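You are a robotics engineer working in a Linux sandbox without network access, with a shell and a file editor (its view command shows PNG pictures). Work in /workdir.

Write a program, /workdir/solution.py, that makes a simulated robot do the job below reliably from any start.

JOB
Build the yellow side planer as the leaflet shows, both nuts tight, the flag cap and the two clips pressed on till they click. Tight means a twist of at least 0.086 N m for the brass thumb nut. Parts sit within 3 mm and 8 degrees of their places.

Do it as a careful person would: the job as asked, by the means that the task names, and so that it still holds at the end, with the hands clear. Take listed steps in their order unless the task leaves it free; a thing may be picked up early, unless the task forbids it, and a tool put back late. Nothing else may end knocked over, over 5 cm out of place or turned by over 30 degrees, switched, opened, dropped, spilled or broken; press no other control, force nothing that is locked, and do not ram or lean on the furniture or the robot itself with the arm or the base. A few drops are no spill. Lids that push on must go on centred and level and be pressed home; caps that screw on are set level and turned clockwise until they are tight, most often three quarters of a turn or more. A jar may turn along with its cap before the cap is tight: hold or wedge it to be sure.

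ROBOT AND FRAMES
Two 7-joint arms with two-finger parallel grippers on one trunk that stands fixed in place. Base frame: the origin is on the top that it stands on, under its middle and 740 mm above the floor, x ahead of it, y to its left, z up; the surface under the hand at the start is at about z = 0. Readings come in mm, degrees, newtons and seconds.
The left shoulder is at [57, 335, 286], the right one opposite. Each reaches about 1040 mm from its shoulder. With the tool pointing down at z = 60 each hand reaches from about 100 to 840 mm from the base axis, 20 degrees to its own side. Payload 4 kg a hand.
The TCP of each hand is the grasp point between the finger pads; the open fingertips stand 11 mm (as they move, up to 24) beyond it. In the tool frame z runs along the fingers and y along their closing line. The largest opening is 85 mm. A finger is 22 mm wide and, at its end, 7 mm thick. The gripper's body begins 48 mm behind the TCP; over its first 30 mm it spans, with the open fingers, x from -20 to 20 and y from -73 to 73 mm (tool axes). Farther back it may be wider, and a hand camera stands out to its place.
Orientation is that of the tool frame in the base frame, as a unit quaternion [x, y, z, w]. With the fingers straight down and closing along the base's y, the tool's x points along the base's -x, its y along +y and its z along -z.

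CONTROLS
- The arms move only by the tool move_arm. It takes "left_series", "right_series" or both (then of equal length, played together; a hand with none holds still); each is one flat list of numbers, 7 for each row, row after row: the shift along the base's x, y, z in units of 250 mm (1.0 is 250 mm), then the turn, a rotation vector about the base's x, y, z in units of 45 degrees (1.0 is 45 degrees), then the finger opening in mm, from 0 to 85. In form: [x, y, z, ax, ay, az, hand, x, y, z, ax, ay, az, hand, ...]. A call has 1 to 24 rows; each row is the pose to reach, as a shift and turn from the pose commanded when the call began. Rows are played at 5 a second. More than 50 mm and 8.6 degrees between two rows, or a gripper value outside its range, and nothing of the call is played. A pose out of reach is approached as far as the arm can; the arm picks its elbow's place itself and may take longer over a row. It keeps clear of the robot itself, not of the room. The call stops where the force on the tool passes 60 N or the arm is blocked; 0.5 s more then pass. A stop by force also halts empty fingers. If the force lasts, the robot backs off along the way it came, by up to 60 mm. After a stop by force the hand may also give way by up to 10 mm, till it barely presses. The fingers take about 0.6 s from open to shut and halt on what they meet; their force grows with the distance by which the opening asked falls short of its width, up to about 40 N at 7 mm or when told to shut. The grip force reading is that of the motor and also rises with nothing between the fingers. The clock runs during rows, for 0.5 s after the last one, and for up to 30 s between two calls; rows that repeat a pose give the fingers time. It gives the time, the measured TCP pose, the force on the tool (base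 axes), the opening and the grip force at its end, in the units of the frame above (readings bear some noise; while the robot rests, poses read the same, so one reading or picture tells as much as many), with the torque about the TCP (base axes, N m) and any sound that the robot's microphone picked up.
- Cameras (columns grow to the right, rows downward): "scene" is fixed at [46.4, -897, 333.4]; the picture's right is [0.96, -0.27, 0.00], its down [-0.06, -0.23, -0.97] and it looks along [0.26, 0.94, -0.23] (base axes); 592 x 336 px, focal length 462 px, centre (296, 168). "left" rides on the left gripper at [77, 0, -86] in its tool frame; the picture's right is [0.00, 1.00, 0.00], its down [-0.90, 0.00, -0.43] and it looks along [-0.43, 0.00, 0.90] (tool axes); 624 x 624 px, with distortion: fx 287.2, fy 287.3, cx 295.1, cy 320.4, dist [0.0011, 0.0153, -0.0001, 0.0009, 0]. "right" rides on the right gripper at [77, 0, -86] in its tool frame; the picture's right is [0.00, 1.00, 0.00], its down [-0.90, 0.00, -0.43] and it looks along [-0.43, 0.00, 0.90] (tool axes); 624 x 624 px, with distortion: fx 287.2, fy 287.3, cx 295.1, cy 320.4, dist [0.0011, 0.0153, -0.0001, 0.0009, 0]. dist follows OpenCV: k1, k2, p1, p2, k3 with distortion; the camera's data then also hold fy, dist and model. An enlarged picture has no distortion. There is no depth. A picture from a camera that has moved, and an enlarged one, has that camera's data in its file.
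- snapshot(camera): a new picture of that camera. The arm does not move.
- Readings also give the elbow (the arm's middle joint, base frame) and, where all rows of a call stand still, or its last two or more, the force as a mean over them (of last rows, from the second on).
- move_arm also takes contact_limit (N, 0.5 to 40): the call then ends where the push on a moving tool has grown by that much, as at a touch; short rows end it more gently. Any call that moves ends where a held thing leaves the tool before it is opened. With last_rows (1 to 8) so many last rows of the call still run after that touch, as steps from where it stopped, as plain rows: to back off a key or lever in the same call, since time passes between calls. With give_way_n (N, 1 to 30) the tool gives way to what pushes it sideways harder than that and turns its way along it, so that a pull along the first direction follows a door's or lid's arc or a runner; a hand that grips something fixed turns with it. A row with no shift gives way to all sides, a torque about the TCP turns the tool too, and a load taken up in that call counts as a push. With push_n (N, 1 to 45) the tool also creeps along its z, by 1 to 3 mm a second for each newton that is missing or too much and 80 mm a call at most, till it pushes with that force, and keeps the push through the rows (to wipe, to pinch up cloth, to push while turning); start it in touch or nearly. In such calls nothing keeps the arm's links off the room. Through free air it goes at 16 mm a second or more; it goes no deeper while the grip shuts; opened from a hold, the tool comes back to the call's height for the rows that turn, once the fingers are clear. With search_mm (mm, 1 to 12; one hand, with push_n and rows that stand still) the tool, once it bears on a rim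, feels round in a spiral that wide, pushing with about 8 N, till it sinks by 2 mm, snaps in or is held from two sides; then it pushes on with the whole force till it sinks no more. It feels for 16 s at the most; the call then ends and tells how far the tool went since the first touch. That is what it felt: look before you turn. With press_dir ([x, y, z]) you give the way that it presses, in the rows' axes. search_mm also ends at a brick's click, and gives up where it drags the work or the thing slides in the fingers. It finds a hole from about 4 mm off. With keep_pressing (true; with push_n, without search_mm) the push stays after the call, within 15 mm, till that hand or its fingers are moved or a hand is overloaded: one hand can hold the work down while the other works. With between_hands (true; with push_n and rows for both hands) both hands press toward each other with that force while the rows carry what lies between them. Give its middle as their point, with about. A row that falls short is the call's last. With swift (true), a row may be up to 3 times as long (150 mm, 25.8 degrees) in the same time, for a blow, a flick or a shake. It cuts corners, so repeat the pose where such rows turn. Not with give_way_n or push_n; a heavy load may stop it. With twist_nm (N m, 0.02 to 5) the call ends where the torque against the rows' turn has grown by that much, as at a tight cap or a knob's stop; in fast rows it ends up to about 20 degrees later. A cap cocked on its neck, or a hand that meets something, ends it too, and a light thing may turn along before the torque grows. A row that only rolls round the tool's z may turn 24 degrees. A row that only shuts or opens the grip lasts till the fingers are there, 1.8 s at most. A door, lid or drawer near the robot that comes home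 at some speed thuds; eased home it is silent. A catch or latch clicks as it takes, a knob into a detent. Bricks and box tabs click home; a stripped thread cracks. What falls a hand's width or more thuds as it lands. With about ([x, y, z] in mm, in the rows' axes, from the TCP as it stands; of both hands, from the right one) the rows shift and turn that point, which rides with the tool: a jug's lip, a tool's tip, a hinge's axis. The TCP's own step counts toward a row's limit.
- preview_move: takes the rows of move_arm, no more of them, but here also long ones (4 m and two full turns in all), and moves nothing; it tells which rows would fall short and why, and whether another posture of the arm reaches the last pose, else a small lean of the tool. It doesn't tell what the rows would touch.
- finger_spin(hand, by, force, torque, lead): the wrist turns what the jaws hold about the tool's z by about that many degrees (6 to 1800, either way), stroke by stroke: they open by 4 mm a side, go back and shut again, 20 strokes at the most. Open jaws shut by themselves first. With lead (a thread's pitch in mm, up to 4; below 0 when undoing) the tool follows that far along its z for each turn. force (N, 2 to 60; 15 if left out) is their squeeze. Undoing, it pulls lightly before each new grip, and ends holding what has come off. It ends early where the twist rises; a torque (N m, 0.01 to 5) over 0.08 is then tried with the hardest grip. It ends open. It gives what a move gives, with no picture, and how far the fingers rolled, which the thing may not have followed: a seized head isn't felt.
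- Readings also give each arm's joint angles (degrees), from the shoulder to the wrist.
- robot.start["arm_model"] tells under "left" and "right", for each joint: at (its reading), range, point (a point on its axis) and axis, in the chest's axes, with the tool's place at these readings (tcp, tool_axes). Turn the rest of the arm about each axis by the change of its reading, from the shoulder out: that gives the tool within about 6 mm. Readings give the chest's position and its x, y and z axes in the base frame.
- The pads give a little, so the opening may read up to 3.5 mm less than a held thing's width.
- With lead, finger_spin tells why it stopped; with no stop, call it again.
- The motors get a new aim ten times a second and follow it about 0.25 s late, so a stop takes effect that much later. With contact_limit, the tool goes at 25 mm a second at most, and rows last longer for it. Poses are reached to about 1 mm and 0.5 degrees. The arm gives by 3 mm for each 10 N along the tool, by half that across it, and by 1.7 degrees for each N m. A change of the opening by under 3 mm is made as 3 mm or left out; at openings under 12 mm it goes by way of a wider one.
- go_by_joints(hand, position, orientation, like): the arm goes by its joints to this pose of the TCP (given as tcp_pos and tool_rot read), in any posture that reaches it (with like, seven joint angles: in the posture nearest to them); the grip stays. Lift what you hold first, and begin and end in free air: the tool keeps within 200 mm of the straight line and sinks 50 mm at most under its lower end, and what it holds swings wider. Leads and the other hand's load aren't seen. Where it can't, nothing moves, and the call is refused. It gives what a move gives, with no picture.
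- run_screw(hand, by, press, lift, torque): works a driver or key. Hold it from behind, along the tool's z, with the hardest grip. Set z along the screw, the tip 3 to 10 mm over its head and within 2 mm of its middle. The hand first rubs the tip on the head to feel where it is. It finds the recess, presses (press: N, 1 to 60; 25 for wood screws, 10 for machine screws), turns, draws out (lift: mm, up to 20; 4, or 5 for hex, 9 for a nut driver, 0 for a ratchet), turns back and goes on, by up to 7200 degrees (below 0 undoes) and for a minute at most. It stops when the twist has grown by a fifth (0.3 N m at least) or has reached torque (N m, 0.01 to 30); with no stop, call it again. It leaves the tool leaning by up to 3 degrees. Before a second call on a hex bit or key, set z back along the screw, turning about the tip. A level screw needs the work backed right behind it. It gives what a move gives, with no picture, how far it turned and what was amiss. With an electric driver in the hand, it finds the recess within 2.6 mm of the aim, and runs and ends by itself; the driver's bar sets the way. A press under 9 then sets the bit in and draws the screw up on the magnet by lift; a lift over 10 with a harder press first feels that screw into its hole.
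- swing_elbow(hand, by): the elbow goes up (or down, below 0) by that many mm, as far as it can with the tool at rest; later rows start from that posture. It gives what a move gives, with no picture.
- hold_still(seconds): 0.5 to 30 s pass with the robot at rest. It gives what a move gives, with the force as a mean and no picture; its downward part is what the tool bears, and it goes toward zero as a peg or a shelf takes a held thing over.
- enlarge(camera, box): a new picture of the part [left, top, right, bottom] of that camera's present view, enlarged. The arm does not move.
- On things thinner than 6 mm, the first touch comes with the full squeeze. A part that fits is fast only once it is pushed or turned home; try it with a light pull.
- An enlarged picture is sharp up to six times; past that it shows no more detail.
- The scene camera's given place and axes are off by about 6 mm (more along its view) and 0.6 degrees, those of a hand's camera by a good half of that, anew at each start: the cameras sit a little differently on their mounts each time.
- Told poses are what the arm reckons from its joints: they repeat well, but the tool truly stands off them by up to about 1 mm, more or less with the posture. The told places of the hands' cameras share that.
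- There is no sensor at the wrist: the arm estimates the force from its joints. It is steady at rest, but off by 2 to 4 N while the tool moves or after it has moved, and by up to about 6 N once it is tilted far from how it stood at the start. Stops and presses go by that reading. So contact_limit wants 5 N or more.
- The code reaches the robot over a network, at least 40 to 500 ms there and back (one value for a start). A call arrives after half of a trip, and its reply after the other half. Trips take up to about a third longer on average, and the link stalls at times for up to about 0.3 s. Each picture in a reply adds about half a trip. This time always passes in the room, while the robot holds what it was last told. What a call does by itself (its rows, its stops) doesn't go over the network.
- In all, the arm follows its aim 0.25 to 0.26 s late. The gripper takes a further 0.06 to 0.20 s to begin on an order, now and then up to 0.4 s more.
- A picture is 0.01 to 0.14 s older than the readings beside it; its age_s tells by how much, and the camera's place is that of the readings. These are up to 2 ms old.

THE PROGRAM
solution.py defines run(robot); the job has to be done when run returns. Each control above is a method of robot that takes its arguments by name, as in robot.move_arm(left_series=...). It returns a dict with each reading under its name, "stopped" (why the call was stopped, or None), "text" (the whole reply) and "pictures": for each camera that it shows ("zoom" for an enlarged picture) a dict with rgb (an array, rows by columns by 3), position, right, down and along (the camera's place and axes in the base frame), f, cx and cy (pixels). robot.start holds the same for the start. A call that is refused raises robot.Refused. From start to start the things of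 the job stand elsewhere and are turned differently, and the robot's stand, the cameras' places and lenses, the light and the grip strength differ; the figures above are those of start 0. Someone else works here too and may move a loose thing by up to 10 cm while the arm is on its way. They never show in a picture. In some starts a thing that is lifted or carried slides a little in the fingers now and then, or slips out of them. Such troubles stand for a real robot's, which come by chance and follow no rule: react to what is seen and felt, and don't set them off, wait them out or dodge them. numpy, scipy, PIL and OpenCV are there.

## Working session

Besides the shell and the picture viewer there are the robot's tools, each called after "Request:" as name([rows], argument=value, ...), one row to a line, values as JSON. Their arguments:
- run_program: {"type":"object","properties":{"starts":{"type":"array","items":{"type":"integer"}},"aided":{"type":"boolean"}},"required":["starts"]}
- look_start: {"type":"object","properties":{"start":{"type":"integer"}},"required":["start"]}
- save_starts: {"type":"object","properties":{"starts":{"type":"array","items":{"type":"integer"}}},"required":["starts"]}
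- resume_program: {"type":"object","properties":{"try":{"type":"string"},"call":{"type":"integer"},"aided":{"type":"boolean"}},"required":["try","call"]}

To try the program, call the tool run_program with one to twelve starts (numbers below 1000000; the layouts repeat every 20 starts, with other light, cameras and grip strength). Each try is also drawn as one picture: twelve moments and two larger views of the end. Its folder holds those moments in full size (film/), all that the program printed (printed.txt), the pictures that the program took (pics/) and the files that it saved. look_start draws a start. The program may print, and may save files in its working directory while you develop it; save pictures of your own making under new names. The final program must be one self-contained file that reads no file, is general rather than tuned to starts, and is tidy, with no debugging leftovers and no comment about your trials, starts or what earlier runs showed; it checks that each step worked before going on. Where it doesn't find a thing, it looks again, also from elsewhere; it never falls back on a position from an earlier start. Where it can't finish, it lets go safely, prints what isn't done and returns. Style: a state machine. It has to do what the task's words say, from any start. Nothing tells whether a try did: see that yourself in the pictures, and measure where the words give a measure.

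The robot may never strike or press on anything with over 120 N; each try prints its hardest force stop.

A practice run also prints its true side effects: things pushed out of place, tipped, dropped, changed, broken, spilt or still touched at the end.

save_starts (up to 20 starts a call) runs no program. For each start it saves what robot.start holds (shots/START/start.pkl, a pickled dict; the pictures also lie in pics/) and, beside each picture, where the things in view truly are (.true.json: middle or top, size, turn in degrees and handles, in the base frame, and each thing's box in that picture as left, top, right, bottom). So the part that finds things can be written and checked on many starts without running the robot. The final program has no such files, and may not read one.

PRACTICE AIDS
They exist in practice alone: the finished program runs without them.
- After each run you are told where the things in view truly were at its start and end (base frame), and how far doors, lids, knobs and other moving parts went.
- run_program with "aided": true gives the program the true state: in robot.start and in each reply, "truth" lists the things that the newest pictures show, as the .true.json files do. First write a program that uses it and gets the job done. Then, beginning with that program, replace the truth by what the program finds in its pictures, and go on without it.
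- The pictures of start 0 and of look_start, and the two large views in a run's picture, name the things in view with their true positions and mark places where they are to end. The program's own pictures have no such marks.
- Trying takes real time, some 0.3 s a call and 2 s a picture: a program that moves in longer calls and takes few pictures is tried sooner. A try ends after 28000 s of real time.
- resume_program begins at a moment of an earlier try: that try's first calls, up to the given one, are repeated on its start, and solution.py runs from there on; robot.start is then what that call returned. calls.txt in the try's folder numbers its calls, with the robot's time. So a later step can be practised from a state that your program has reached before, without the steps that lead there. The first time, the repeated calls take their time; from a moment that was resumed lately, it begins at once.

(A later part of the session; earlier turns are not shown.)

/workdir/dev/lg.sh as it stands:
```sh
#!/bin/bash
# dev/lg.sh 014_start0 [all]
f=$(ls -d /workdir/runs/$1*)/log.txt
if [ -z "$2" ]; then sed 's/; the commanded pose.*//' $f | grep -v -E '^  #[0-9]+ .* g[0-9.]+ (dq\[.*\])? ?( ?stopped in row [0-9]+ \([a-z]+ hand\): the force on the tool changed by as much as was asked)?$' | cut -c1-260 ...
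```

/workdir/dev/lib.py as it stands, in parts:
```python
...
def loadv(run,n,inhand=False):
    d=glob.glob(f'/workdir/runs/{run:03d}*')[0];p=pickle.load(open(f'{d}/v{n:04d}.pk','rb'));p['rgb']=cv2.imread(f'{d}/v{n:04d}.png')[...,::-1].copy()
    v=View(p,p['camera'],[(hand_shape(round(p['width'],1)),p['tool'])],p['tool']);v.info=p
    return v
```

```bash
cd /workdir && dev/lg.sh 017_start24 | grep -A36 -m1 "APPROACH #80" | cut -c1-170; cat > dev/m.py <<'E'
import sys,glob,cv2,numpy as np
# dev/m.py size cols run:n,n,n run:n ...   (overlay if there is one, else the plain view); r suffix = raw
size,cols=int(sys.argv[1]),int(sys.argv[2]);ims=[]
for a in sys.argv[3:]:
    r,ns=a.split(':');d=glob.glob(f'/workdir/runs/{r}')[0]
    for n in ns.split(','):
        raw=n.endswith('r');n=int(n.rstrip('r'));o=[] if raw else sorted(glob.glob(f'{d}/o{n:04d}_*'))
        im=cv2.imread(o[0] if o else f'{d}/v{n:04d}.png')
        if not o: im=(255*(im/255.)**.6).astype('u1')
        im=cv2.resize(im,(size,size),interpolation=cv2.INTER_AREA);cv2.putText(im,f'{d.split("start")[-1]}:{n}',(4,size-6),0,.5,(255,255,255),1);ims.append(im)
while len(ims)%cols: ims.append(ims[0]*0)
cv2.imwrite('/workdir/v/m.jpg',np.vstack([np.hstack(ims[k:k+cols]) for k in range(0,len(ims),cols)]),[1,88])
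E
python3 dev/m.py 380 4 017_start0:38,89,99,108 017_start21:132,137,142,145,148
```

```text
[APPROACH #80 t231]
   confirm#85 slug[272.  238.2  27. ] up[-0. -0.  1.] s0.77 f0.59 v1.00 w1.80 d[-0.   0.2  0.  -0.1 -0.1 -0.3]
[GRASP #85 t246]
   feel#87 free d[-0.2  0.5 -0.1  0.1 -0.   0.2] F[-1.   0.2  0. ]
[CARRY #89 t253]
   inhand#90 d[ 0.4  0.1  0.4  0.2 -0.3 -0. ] s0.92 n126 w14.9 0.0s
[INSERT #91 t257]
   base#92 d[-0.2  0.1 -0.1 -0.1  0.  -0. ] s0.98/0.98 n479
   inhand#93 d[-0.  -0.   0.1  0.2  0.3 -0. ] s0.93 n127 w14.9 0.0s
   feel#95 free d[-0.  -0.4  2.3  0.1 -0.4  0.3] F[-0.5  1.8  5.7]
   inhand#96 d[ 0.   0.   0.   0.1  0.4 -0. ] s0.80 n127 w14.9 0.0s
[RELEASE #96 t261]
   seat#99 slug d[ 0.1 -0.1 -0.3 -0.1 -0.4 -0.1] s0.92 n88
[CHOOSE #99 t264]
== slug[151.2 216.9   9. ] up[ 0. -0.  1.] r c0.4 lean 0/0 w15/27 g0.0   2s
[APPROACH #99 t264]
   confirm#104 slug[150.8 217.4   9. ] up[ 0. -0.  1.] s0.75 f0.72 v1.00 w1.96 d[-0.3  0.5  0.  -0.  -0.1  0.5]
[GRASP #104 t281]
   feel#106 free d[-0.6 -0.  -0.4 -0.1  0.2 -0. ] F[-0.4 -1.5  0.3]
[CARRY #108 t289]
   inhand#109 d[ 0.8 -0.1  0.3  0.1  0.7 -0. ] s0.94 n118 w14.9 0.0s
[INSERT #110 t292]
   base#111 d[-0.2  0.5 -0.1 -0.   0.  -0.1] s0.99/0.99 n485
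   inhand#112 d[ 0.1 -0.  -0.   0.1  0.5  0. ] s0.96 n117 w14.9 0.0s
   feel#114 free d[ 0.2  0.3  2.9 -0.1  0.1 -0. ] F[-1.5 -2.6  7.2]
   inhand#115 d[ -6.6  -0.1   3.6   0.  -16.3  -0. ] s0.83 n122 w14.9 0.3s
   base#117 d[-0.1  0.4 -0.1 -0.   0.  -0.2] s0.98/0.98 n483
   inhand#118 d[ 6.8  0.1 -3.5  0.2 17.4  0. ] s0.96 n118 w14.9 0.3s
   feel#120 hit d[ 0.2  0.3 12.3  0.2  0.1  0.2] F[-1.2 -1.   0. ]
   inhand#121 d[-0.3 -0.  -0.1  0.  -0.7 -0. ] s0.95 n118 w14.9 0.0s
   base#123 d[ 0.  -0.1 -0.  -0.   0.  -0. ] s0.97/0.97 n481
   inhand#124 d[-0.   0.  -0.   0.  -0.4  0. ] s0.96 n119 w14.9 0.0s
   feel#126 hit d[-0.1  0.6 12.2 -0.2 -0.2  0.1] F[-0.5  0.   0.2]
   inhand#127 d[-0.  -0.  -0.   0.  -0.2  0. ] s0.95 n119 w14.9 0.1s
   base#129 d[ 0.2  0.3  0.1 -0.   0.   0. ] s0.98/0.98 n482
   inhand#130 d[ 0.   0.  -0.   0.  -0.1  0. ] s0.96 n119 w14.9 0.0s
   feel#132 free d[ 0.1  0.3  2.4  0.1 -0.1  0. ] F[-1.4 -0.7  5.3]
```

View /workdir/v/m.jpg

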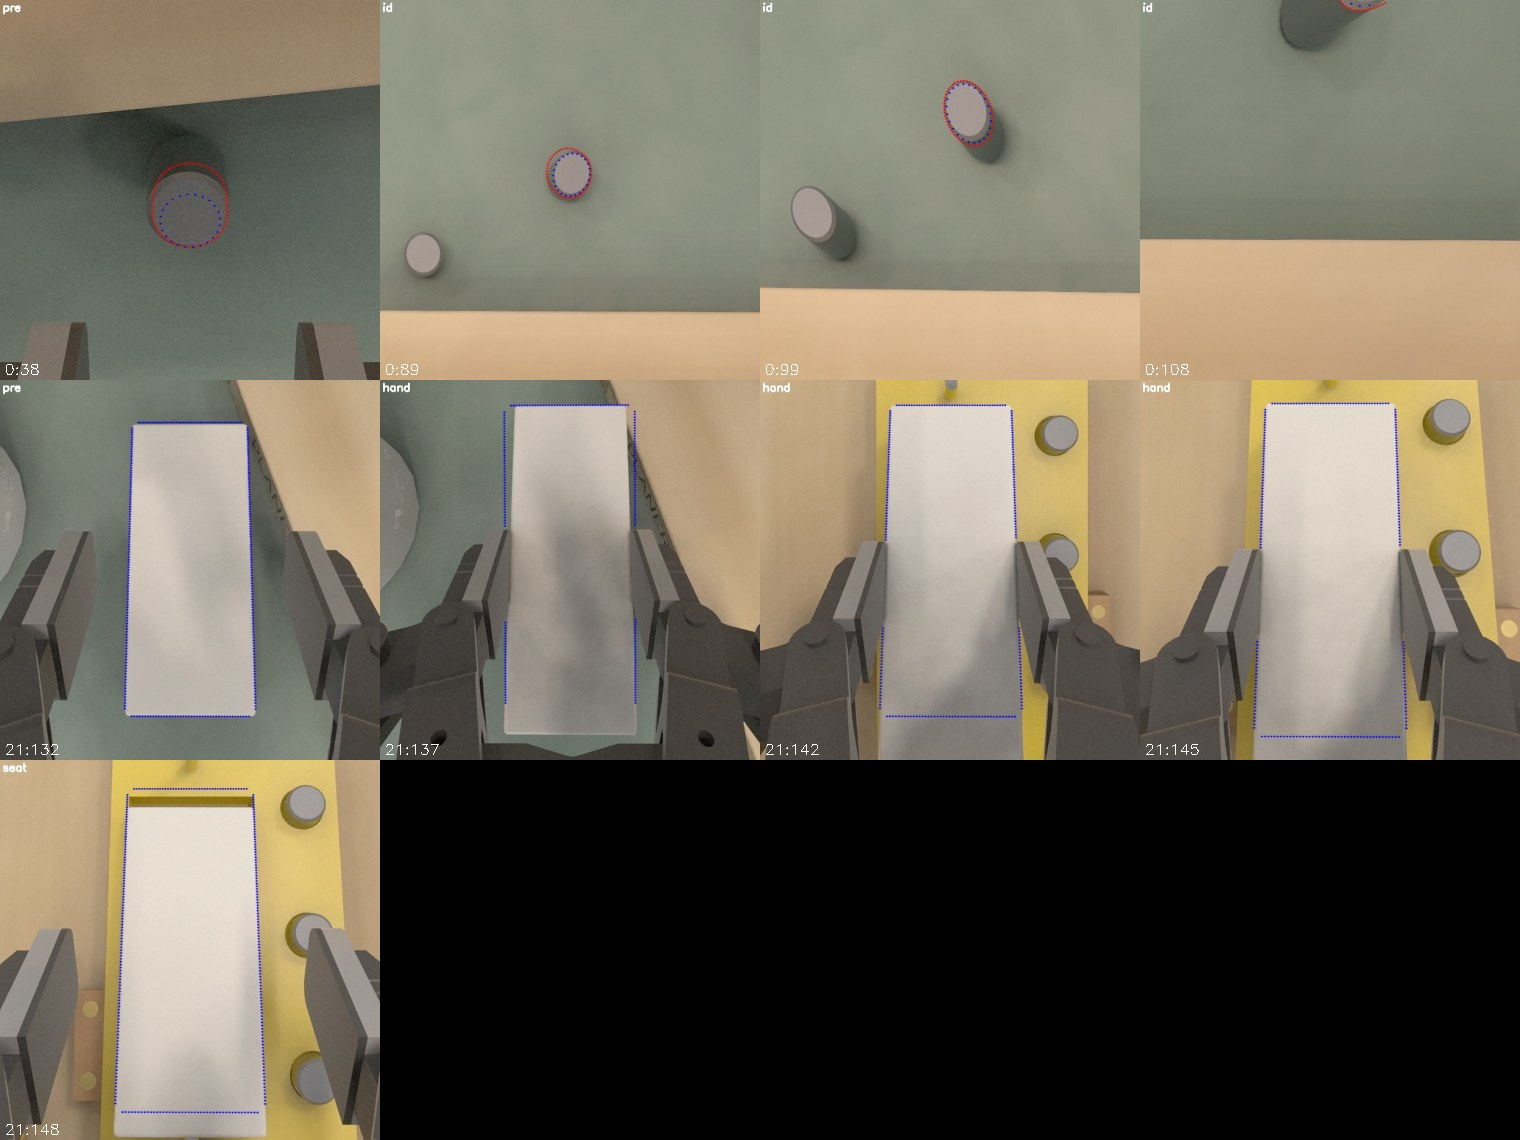

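```bash
cd /workdir && python3 dev/m.py 380 4 017_start24:112,115,118,121,127,133,111,117; dev/lg.sh 017_start24 all | grep -A32 -m1 "INSERT #110" | cut -c1-150
```

```text
[INSERT #110 t292]
   base#111 d[-0.2  0.5 -0.1 -0.   0.  -0.1] s0.99/0.99 n485
   inhand#112 d[ 0.1 -0.  -0.   0.1  0.5  0. ] s0.96 n117 w14.9 0.0s
  #113 t294 move_a3 r  p[297.6 -28.4  72.3] F[-0.1 -1.4  0.7] M[0.07, 0.22, 0.26] w14.9 g39.1  
  #114 t296 move_a6 r {'contact_limit': 8.0} p[297.9 -27.8  59.3] F[-1.5 -2.6  7.2] M[0.07, 0.1, 0.13] w14.9 g38.5  
   feel#114 free d[ 0.2  0.3  2.9 -0.1  0.1 -0. ] F[-1.5 -2.6  7.2]
   inhand#115 d[ -6.6  -0.1   3.6   0.  -16.3  -0. ] s0.83 n122 w14.9 0.3s
  #116 t298 move_a4 r  p[297.3 -28.3  83.8] F[ 0.4 -0.9 -0.1] M[0.15, 0.14, 0.01] w14.9 g39.5  
   base#117 d[-0.1  0.4 -0.1 -0.   0.  -0.2] s0.98/0.98 n483
   inhand#118 d[ 6.8  0.1 -3.5  0.2 17.4  0. ] s0.96 n118 w14.9 0.3s
  #119 t300 move_a3 r  p[298.2 -27.4  72.8] F[-0.6 -0.8 -0.6] M[0.19, -0.04, 0.25] w14.9 g38.6  
  #120 t302 move_a6 r {'contact_limit': 8.0} p[298.3 -27.6  68.7] F[-1.2 -1.   0. ] M[0.09, 0.05, 0.09] w14.9 g38.7  stopped in row 4 (right hand): th
   feel#120 hit d[ 0.2  0.3 12.3  0.2  0.1  0.2] F[-1.2 -1.   0. ]
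   inhand#121 d[-0.3 -0.  -0.1  0.  -0.7 -0. ] s0.95 n118 w14.9 0.0s
  #122 t303 move_a2 r  p[297.9 -27.8  84.2] F[-0.8 -1.6 -0.9] M[0.19, -0.04, -0.01] w14.9 g38.7  
   base#123 d[ 0.  -0.1 -0.  -0.   0.  -0. ] s0.97/0.97 n481
   inhand#124 d[-0.   0.  -0.   0.  -0.4  0. ] s0.96 n119 w14.9 0.0s
  #125 t305 move_a3 r  p[296.6 -26.9  72.5] F[ 0.  -1.5  0.4] M[0.28, 0.07, 0.11] w14.9 g39.1  
  #126 t306 move_a6 r {'contact_limit': 8.0} p[297.  -26.3  68.6] F[-0.5  0.   0.2] M[0.05, 0.08, 0.0] w14.9 g39.0  stopped in row 4 (right hand): the
   feel#126 hit d[-0.1  0.6 12.2 -0.2 -0.2  0.1] F[-0.5  0.   0.2]
   inhand#127 d[-0.  -0.  -0.   0.  -0.2  0. ] s0.95 n119 w14.9 0.1s
  #128 t308 move_a2 r  p[297.  -26.2  84.8] F[ 0.  -0.3 -0.8] M[0.12, 0.15, 0.2] w14.9 g38.7  
   base#129 d[ 0.2  0.3  0.1 -0.   0.   0. ] s0.98/0.98 n482
   inhand#130 d[ 0.   0.  -0.   0.  -0.1  0. ] s0.96 n119 w14.9 0.0s
  #131 t310 move_a3 r  p[298.8 -28.6  73.2] F[-1.3 -1.3  0.3] M[0.02, -0.03, 0.27] w14.9 g39.2  
  #132 t312 move_a6 r {'contact_limit': 8.0} p[299.  -27.9  58.9] F[-1.4 -0.7  5.3] M[-0.1, -0.03, 0.2] w14.9 g38.7  
   feel#132 free d[ 0.1  0.3  2.4  0.1 -0.1  0. ] F[-1.4 -0.7  5.3]
   inhand#133 d[ -9.   -0.1  -2.8   0.7 -45.5   0.3] s0.85 n114 w14.9 0.3s
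  #134 t314 move_a4 r  p[299.1 -28.2  84.4] F[-1.2 -0.6 -1.6] M[0.07, 0.0, 0.29] w14.9 g38.3  
   base#135 d[ 0.1 -0.4 -0.1 -0.   0.  -0.2] s0.97/0.97 n484
   inhand#136 d[ 9.2  0.   2.5 -0.3 45.  -0.1] s0.96 n117 w14.9 0.4s
  #137 t316 move_a3 r  p[297.5 -28.3  72.3] F[ 0.1 -1.2  0.8] M[0.18, 0.2, 0.17] w14.9 g38.5  
  #138 t317 move_a6 r {'contact_limit': 8.0} p[297.4 -28.2  68.2] F[-1.5 -0.4  0.8] M[0.2, -0.06, 0.08] w14.9 g38.3  stopped in row 5 (right hand): th
```

View /workdir/v/m.jpg

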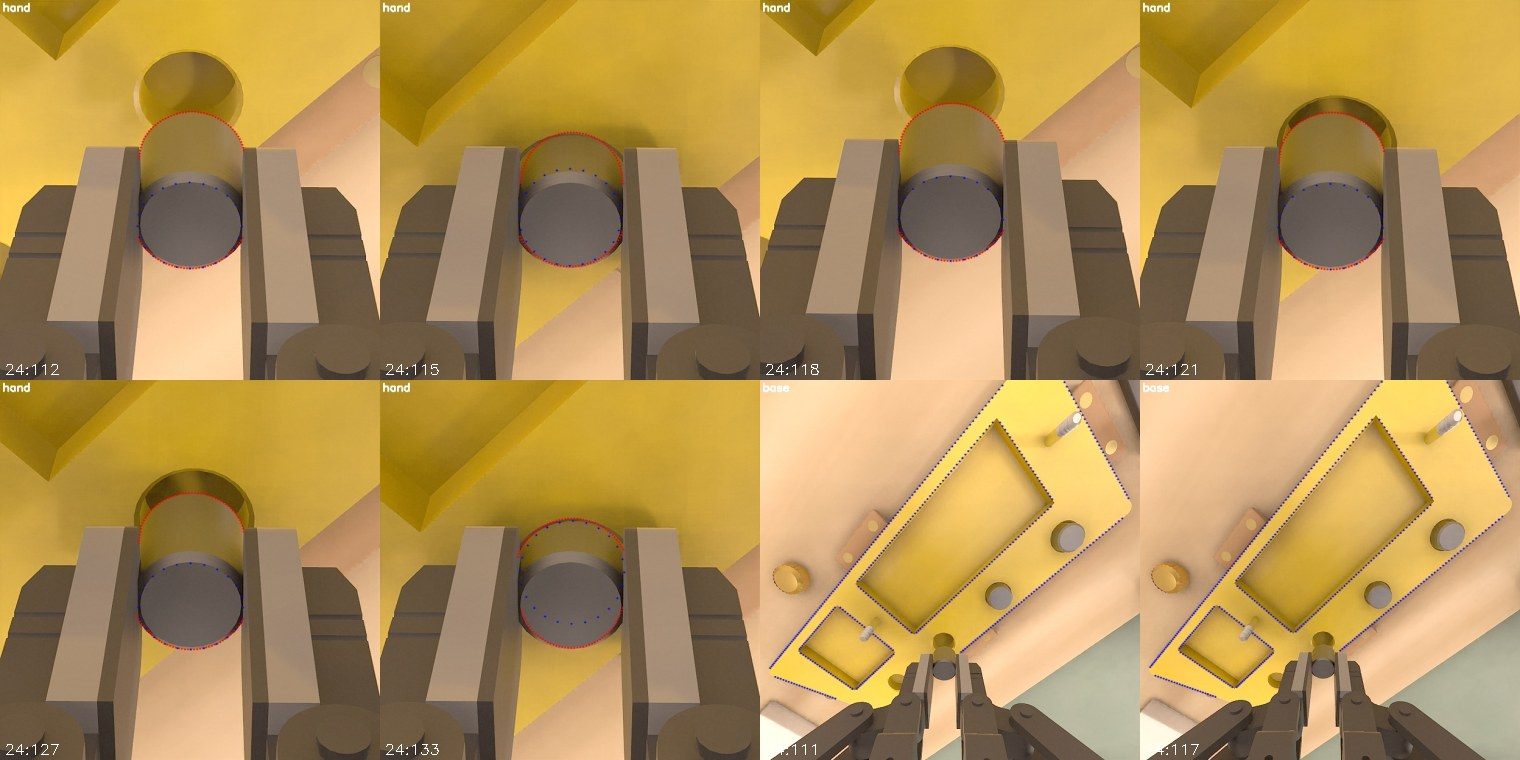

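```bash
cd /workdir && ls -la src dev && wc -l src/*.py && cat src/a_geom.py src/b_parts.py
```

```text
dev:
total 200
drwxr-xr-x 2 agent agent 4096 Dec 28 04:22 .
drwxr-xr-x 9 agent agent 4096 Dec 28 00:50 ..
-rw-r--r-- 1 agent agent 2915 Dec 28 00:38 base0.py
-rw-r--r-- 1 agent agent  252 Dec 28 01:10 build.py
-rw-r--r-- 1 agent agent  410 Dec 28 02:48 data.py
-rw-r--r-- 1 agent agent 5852 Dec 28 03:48 dbg2.py
-rw-r--r-- 1 agent agent 1967 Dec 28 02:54 debug.py
-rw-r--r-- 1 agent agent  378 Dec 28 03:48 ed.py
-rw-r--r-- 1 agent agent 6024 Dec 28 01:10 exp1.py
-rw-r--r-- 1 agent agent 1946 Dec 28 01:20 exp2.py
-rw-r--r-- 1 agent agent  968 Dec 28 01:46 exp3.py
-rw-r--r-- 1 agent agent 3328 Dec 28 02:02 exp4.py
-rw-r--r-- 1 agent agent 1087 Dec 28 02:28 exp5.py
-rw-r--r-- 1 agent agent 2010 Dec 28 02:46 exp6.py
-rw-r--r-- 1 agent agent 1617 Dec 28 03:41 exp7.py
-rw-r--r-- 1 agent agent 6761 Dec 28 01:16 explib.py
-rw-r--r-- 1 agent agent  814 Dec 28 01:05 fromtruth.py
-rw-r--r-- 1 agent agent 1453 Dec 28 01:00 he.pk
-rw-r--r-- 1 agent agent 4332 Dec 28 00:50 hull.pk
-rwxr-xr-x 1 agent agent  359 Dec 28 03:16 lg.sh
-rw-r--r-- 1 agent agent 4728 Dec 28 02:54 lib.py
-rwxr-xr-x 1 agent agent  310 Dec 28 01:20 log.sh
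-rw-r--r-- 1 agent agent  825 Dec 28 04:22 m.py
-rw-r--r-- 1 agent agent 1310 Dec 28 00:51 m_fin.py
-rw-r--r-- 1 agent agent 1651 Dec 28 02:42 m_flag.py
-rw-r--r-- 1 agent agent 1550 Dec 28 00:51 m_he.py
-rw-r--r-- 1 agent agent 1791 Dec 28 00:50 m_hull.py
-rw-r--r-- 1 agent agent 1182 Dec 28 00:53 m_ik.py
-rw-r--r-- 1 agent agent 3396 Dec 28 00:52 m_parts.py
-rw-r--r-- 1 agent agent 3910 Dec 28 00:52 m_parts2.py
-rw-r--r-- 1 agent agent 2501 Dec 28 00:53 m_parts3.py
-rw-r--r-- 1 agent agent  966 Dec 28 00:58 m_room.py
-rw-r--r-- 1 agent agent  597 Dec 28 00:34 mont.py
-rw-r--r-- 1 agent agent 1193 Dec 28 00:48 rect.py
-rw-r--r-- 1 agent agent  637 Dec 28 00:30 st.py
-rw-r--r-- 1 agent agent  762 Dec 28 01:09 t_cal.py
-rw-r--r-- 1 agent agent 1143 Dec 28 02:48 t_col.py
-rw-r--r-- 1 agent agent 1632 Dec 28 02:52 t_col2.py
-rw-r--r-- 1 agent agent 1028 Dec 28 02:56 t_dark.py
-rw-r--r-- 1 agent agent  270 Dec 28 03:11 t_full.py
-rw-r--r-- 1 agent agent 1105 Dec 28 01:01 t_kin.py
-rw-r--r-- 1 agent agent 2168 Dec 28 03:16 t_plan.py
-rw-r--r-- 1 agent agent 1902 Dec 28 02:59 t_rec.py
-rw-r--r-- 1 agent agent 2311 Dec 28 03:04 t_why.py
-rw-r--r-- 1 agent agent  798 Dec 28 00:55 truth.py

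src:
total 124
drwxr-xr-x 2 agent agent  4096 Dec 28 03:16 .
drwxr-xr-x 9 agent agent  4096 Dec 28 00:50 ..
-rw-r--r-- 1 agent agent  6538 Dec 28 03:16 a_geom.py
-rw-r--r-- 1 agent agent  5890 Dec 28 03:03 b_parts.py
-rw-r--r-- 1 agent agent 12087 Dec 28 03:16 c_fit.py
-rw-r--r-- 1 agent agent 10491 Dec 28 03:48 d_arm.py
-rw-r--r-- 1 agent agent  7298 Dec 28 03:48 e_kinds.py
-rw-r--r-- 1 agent agent  7691 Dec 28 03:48 f_world.py
-rw-r--r-- 1 agent agent 17867 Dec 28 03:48 g_plan.py
-rw-r--r-- 1 agent agent  5955 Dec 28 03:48 h_see.py
-rw-r--r-- 1 agent agent 12910 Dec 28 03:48 i_eyes.py
-rw-r--r-- 1 agent agent 14026 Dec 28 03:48 j_job.py
   197 src/a_geom.py
   125 src/b_parts.py
   240 src/c_fit.py
   217 src/d_arm.py
   138 src/e_kinds.py
   164 src/f_world.py
   336 src/g_plan.py
   111 src/h_see.py
   234 src/i_eyes.py
   327 src/j_job.py
  2089 total
import collections
import contextlib
import enum
import functools
import heapq
import itertools
from dataclasses import dataclass

import cv2
import numpy as np
from scipy.spatial import ConvexHull
from scipy.spatial.distance import cdist
from scipy.spatial.transform import Rotation

EX, EY, EZ = np.eye(3)


# ---------------------------------------------------------------- poses (4 x 4, mm and degrees)

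def unit(v):
    v = np.asarray(v, float)
    return v / np.maximum(np.linalg.norm(v, axis=-1, keepdims=True), 1e-12)


def pose(rot=None, at=(0, 0, 0)):
    T = np.eye(4)
    if rot is not None:
        T[:3, :3] = rot
    T[:3, 3] = at
    return T


def shift(x=0.0, y=0.0, z=0.0):
    return pose(at=(x, y, z))


def raised(T, by):
    return shift(z=by) @ T


def rotation(vector):
    return cv2.Rodrigues(np.radians(np.asarray(vector, float)))[0]


def rotation_vector(rot):
    skew = np.array([rot[2, 1] - rot[1, 2], rot[0, 2] - rot[2, 0], rot[1, 0] - rot[0, 1]]) / 2
    cosine = (rot[0, 0] + rot[1, 1] + rot[2, 2] - 1) / 2
    if cosine < -0.9:
        return np.degrees(Rotation.from_matrix(rot[:3, :3]).as_rotvec())
    return np.degrees(skew / np.sinc(np.arctan2(np.sqrt(skew @ skew), cosine) / np.pi))


def turn(axis, degrees):
    return pose(rotation(unit(axis) * degrees))


def inv(T):
    return pose(T[:3, :3].T, -T[:3, :3].T @ T[:3, 3])


def apply(T, points):
    return np.asarray(points, float) @ T[:3, :3].T + T[:3, 3]


def nudged(T, step):
    """T shifted by step[:3] and turned about its own origin by step[3:], in the parent's axes."""
    return pose(rotation(step[3:]) @ T[:3, :3], T[:3, 3] + step[:3])


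def step_between(A, B):
    """The step for which nudged(A, step) is B."""
    return np.r_[B[:3, 3] - A[:3, 3], rotation_vector(B[:3, :3] @ A[:3, :3].T)]


def angle_between(a, b):
    return float(np.degrees(np.arccos(np.clip(unit(a) @ unit(b), -1, 1))))


def swing(a, b):
    """The smallest rotation that takes direction a to direction b."""
    axis = np.cross(unit(a), unit(b))
    if np.linalg.norm(axis) < 1e-8:
        axis = np.cross(a, EX if abs(unit(a)[0]) < 0.9 else EY)
    return rotation(unit(axis) * angle_between(a, b))


def yaw_of(T):
    return float(np.degrees(np.arctan2(T[1, 0] - T[0, 1], T[0, 0] + T[1, 1])))


def levelled(T):
    return pose(rotation(EZ * yaw_of(T)), T[:3, 3])


# ---------------------------------------------------------------- shapes

class Solid:
    """The convex hull of some corners, grown by a rounding radius."""

    def __init__(self, corners, rounding=0.0, outlined=True):
        self.corners = np.asarray(corners, float)
        self.rounding = rounding
        self.outlined = outlined
        self.planes = np.unique(np.round(ConvexHull(self.corners).equations, 4), axis=0)
        self.planes[:, 3] -= rounding

    def gap(self, points):
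        return (points @ self.planes[:, :3].T + self.planes[:, 3]).max(axis=1)

    def hides(self, eye, points, grown=0.0):
        """Which points lie behind or inside the solid, seen from the eye."""
        start = self.planes[:, :3] @ eye + self.planes[:, 3] - grown
        slope = (points - eye) @ self.planes[:, :3].T
        slope = np.where(np.abs(slope) < 1e-9, 1e-9, slope)
        cut = -start / slope
        enter = np.where(slope < 0, cut, 0.0).max(axis=1)
        leave = np.where(slope > 0, cut, 1.0).min(axis=1)
        return enter < np.minimum(leave, 1.0)

    def skin(self, spacing):
        """Points spread over the surface."""
        hull = ConvexHull(self.corners)
        points = []
        for (a, b, c), plane in zip(self.corners[hull.simplices], hull.equations):
            n = int(max(np.linalg.norm(b - a), np.linalg.norm(c - a), np.linalg.norm(c - b)) / spacing * 1.5) + 1
            i, j = np.triu_indices(n + 1)
            points.append(a + np.outer(i / n, b - a) + np.outer(1 - j / n, c - a) + plane[:3] * self.rounding)
        points = np.vstack(points)
        return points[np.unique(np.round(points / spacing), axis=0, return_index=True)[1]]


def box(xs, ys, zs, rounding=0.0, outlined=True):
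    spans = [(min(s) + rounding, max(s) - rounding) for s in (xs, ys, zs)]
    return Solid(list(itertools.product(*spans)), rounding, outlined)


def ring(x, y, z, radius, count=36):
    a = np.arange(count) * 2 * np.pi / count
    return np.c_[x + radius * np.cos(a), y + radius * np.sin(a), np.full(count, float(z))]


def lathe(profile, x=0.0, y=0.0, count=36, outlined=True):
    """A turned solid from (radius, z) pairs."""
    return Solid(np.vstack([ring(x, y, z, r, count) for r, z in profile]), outlined=outlined)


def mark(corners, facing=EZ, spacing=2.0, closed=True, trim=0.0):
    """A line on a face: rows of point, direction and the face's normal."""
    corners = np.asarray(corners, float)
    rows = []
    for a, b in zip(corners, np.roll(corners, -1, axis=0) if closed else corners[1:]):
        length = np.linalg.norm(b - a) - 2 * trim
        n = max(1, round(length / spacing))
        for s in trim + (np.arange(n) + 0.5) * length / n:
            rows.append(np.r_[a + unit(b - a) * s, unit(b - a), facing])
    return np.array(rows)


def round_mark(x, y, z, radius, facing=EZ, count=24):
    points = ring(x, y, z, radius, count)
    return np.c_[points, np.cross(EZ, unit(points - (x, y, z))), np.tile(facing, (count, 1))]


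class Shape:
    """A rigid thing: convex solids, and lines on them that show in a picture."""

    def __init__(self, solids, marks=()):
        self.solids = list(solids)
        self.marks = np.vstack(marks) if len(marks) else np.zeros((0, 9))
        self._skins = {}

    def skin(self, spacing=2.5):
        if spacing not in self._skins:
            self._skins[spacing] = np.vstack([s.skin(spacing) for s in self.solids])
        return self._skins[spacing]

    def middle(self):
        return (self.skin().min(axis=0) + self.skin().max(axis=0)) / 2

    def size(self):
        return float(np.ptp(self.skin(), axis=0).max())

    def gap(self, points):
        return np.min([s.gap(points) for s in self.solids], axis=0)

    def hides(self, T, eye, points, grown=0.0):
        back = inv(T)
        eye, points = apply(back, eye), apply(back, points)
        hidden = np.zeros(len(points), bool)
        for solid in self.solids:
            hidden |= solid.hides(eye, points, grown)
        return hidden

    def lowest(self, T):
        return min(apply(T, s.corners)[:, 2].min() - s.rounding for s in self.solids)


# ---------------------------------------------------------------- the parts (each with z = 0 at its underside)

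OUTLINE = [(-45, -125), (-45, 95), (45, 125), (45, -125)]
HALF_THICKNESS = 13.0                       # of the hull and of the cover
STUDS = [(13, 30), (13, -108)]              # bow, stern
SLUG_HOLES = [(-31, y) for y in (-90, -40, 10, 60)]
POCKETS = [(-95, 20), (40, 90)]             # their ends along y; both span x from -12 to 38
POCKET_DEPTH = 10.0
PIVOT = (8, -20)
PLATE_THICKNESS = 4.7
BOARD_TOP = 18.0


def flat(points, z):
    return [(x, y, z) for x, y in points]


def rectangle(xs, ys):
    return [(xs[0], ys[0]), (xs[1], ys[0]), (xs[1], ys[1]), (xs[0], ys[1])]


def slab():
    return Solid(flat(OUTLINE, 0) + flat(OUTLINE, HALF_THICKNESS), outlined=False)


def hull_shape():
    top = HALF_THICKNESS
    studs = [lathe([(2.5, top), (2.5, top + 27.8), (1.45, top + 28.8)], x, y, 12, False) for x, y in STUDS]
    pockets = [mark(flat(rectangle((-12, 38), ends), top), trim=1.5) for ends in POCKETS]
    return Shape([slab()] + studs, [mark(flat(OUTLINE, top), trim=6)] + pockets)


def cover_shape():
    top = HALF_THICKNESS
    solids = [slab(), box((-35, -25), (-55, 35), (top - 3, top + 14), 1.5, False),
              lathe([(3, top), (3, top + 17.2), (2.2, top + 18)], *PIVOT, 16, False)]
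    solids += [lathe([(2, top), (2, top + 4.5)], 13, y, 12, False) for y in (50, -90)]
    solids += [box((35, 43), (PIVOT[1] + 2.5 * s, PIVOT[1] + 5.5 * s), (top - 1, top + 8), 0, False) for s in (-1, 1)]
    arrow = mark(flat([(-35.4, 79.9), (-24.8, 79.9), (-30.1, 90.9)], top), spacing=1.2, trim=0.6)
    return Shape(solids, [mark(flat(OUTLINE, top), trim=6), arrow] + [round_mark(x, y, top, 2.9) for x, y in STUDS])


def bracket_shape(post, height):
    """A plate with its stud hole at the origin, and a post with a peg on top at y = post."""
    return Shape([box((-9, 9), (-10, post + 9), (0, PLATE_THICKNESS), 0.5),
                  box((-6, 6), (post - 6, post + 6), (1, height), 1.55),
                  lathe([(3, height - 1), (3, height + 8), (1.8, height + 9.2)], 0, post, 16)],
                 [round_mark(0, 0, PLATE_THICKNESS, 2.9), round_mark(0, post - 18, PLATE_THICKNESS, 2.35)])


def foam_shape(length):
    half = length / 2
    rim = mark(flat(rectangle((-24.2, 24.2), (0.3 - half, half - 0.3)), 18), spacing=1.0, trim=2)
    return Shape([box((-24.5, 24.5), (-half, half), (0, 18), 1.6, False)], [rim])


def slug_shape():
    return Shape([lathe([(6.7, 0), (7.45, 1.5), (7.45, 16.5), (6.7, 18)])],
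                 [round_mark(0, 0, 18, 6.7), round_mark(0, 0, 0, 6.7, -EZ)])


def nut_shape():
    return Shape([lathe([(8.5, 0), (9.0, 0.6), (9.0, 10.3), (6.9, 12.5)])], [round_mark(0, 0, 0, 3.2, -EZ)])


def cap_shape():
    return Shape([lathe([(6.7, 0), (7.0, 0.3), (7.0, 7.9), (5.5, 10.7), (3.5, 11.5), (1.5, 12.0)])],
                 [round_mark(0, 0, 10.7, 5.5), round_mark(0, 0, 0, 3.2, -EZ)])


def flag_shape():
    return Shape([lathe([(8, 0), (8, 7.6), (7.25, 8.4)]), box((5, 115), (-1.95, 1.95), (0.6, 4.5), 0.7),
                  box((80, 115), (-45, 0), (1.4, 3.4), 0.3)], [round_mark(0, 0, 8.4, 4), round_mark(0, 0, 0, 4, -EZ)])


def clip_shape():
    jaws = [(x * 6.35, y * half, z) for x in (-1, 1) for y in (-1, 1) for half, z in ((6.8, 11.5), (6.8, 24.2), (3.1, 41.2))]
    return Shape([lathe([(7.0, 0), (7.95, 0.9), (7.95, 11.2)]), Solid(jaws, 0.5)],
                 [np.c_[ring(0, 0, 0, 1.5, 10)[:, [2, 0, 1]] + (7.3 * s, 0, 20.9),
                        np.cross(EX, ring(0, 0, 0, 1, 10)[:, [2, 0, 1]]), np.tile(s * EX, (10, 1))] for s in (-1, 1)])


# ---------------------------------------------------------------- the hand (in the tool's frame)

def fingertip(opening):
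    """How far the fingertips stand beyond the TCP."""
    return float(np.sqrt(57.15 ** 2 - (opening / 2 - 5.2) ** 2) - 33.0)


def pad(opening, side):
    tip, a = fingertip(opening), np.radians(np.linspace(0, 90, 7))
    profile = [(s * (5.9 + 5.1 * np.cos(t)), tip - 5.1 + 5.1 * np.sin(t)) for s in (-1, 1) for t in a]
    profile += [(-11, tip - 37.5), (11, tip - 37.5)]
    return Solid([(x, side * (opening / 2 + y), z) for x, z in profile for y in (0, 6.5)])


@functools.lru_cache(None)
def hand_shape(opening):
    """The pads first, then the fingers' backs, their links and the gripper's body."""
    tip, half = fingertip(opening), opening / 2
    solids = [pad(opening, s) for s in (-1, 1)]
    solids += [box((-7.5, 7.5), (s * (half + 6), s * (half + 14)), (tip - 40, tip - 5.5), 0, False) for s in (-1, 1)]
    for s in (-1, 1):
        knuckle = [(half + 1, tip - 37), (half + 17, tip - 36), (half + 33, tip - 45), (half + 33, tip - 54), (half + 1, tip - 50)]
        outer = [(half + 22, tip - 50), (half + 33, tip - 46), (70, -68), (70, -92), (30, -96)]
        inner = [(half + 2, tip - 42), (half + 14, tip - 42), (20, -80), (6, -80)]
        for outline, depth in ((knuckle, 14), (outer, 14), (inner, 19.5)):
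            solids.append(Solid([(x, s * y, z) for x in (-depth, depth) for y, z in outline], outlined=False))
    solids += [box((-20, 20), (-22, 22), (-100, -50), 0, False), lathe([(30, -72), (39, -95), (45, -170)], count=12, outlined=False),
               box((-55, -29), (-18, 18), (-122, -80), 0, False)]
    return Shape(solids)


CAMERA_HOUSINGS = [box((40, 102), (-17, 17), (-118, -80)), box((35, 77), (-47, 47), (-167, -138))]


@functools.lru_cache(None)
def hand_probes(opening):
    """Points on the hand, and the room that each of them needs."""
    solids = hand_shape(opening).solids + CAMERA_HOUSINGS
    grades = [(2.5, 0.8)] * 2 + [(3.0, 1.0)] * 2 + [(5.0, 3.0)] * 7 + [(14.0, 8.0)] * 4
    skins = [solid.skin(spacing) for solid, (spacing, _) in zip(solids, grades)]
    return np.vstack(skins), np.concatenate([np.full(len(skin), room) for skin, (_, room) in zip(skins, grades)])
```

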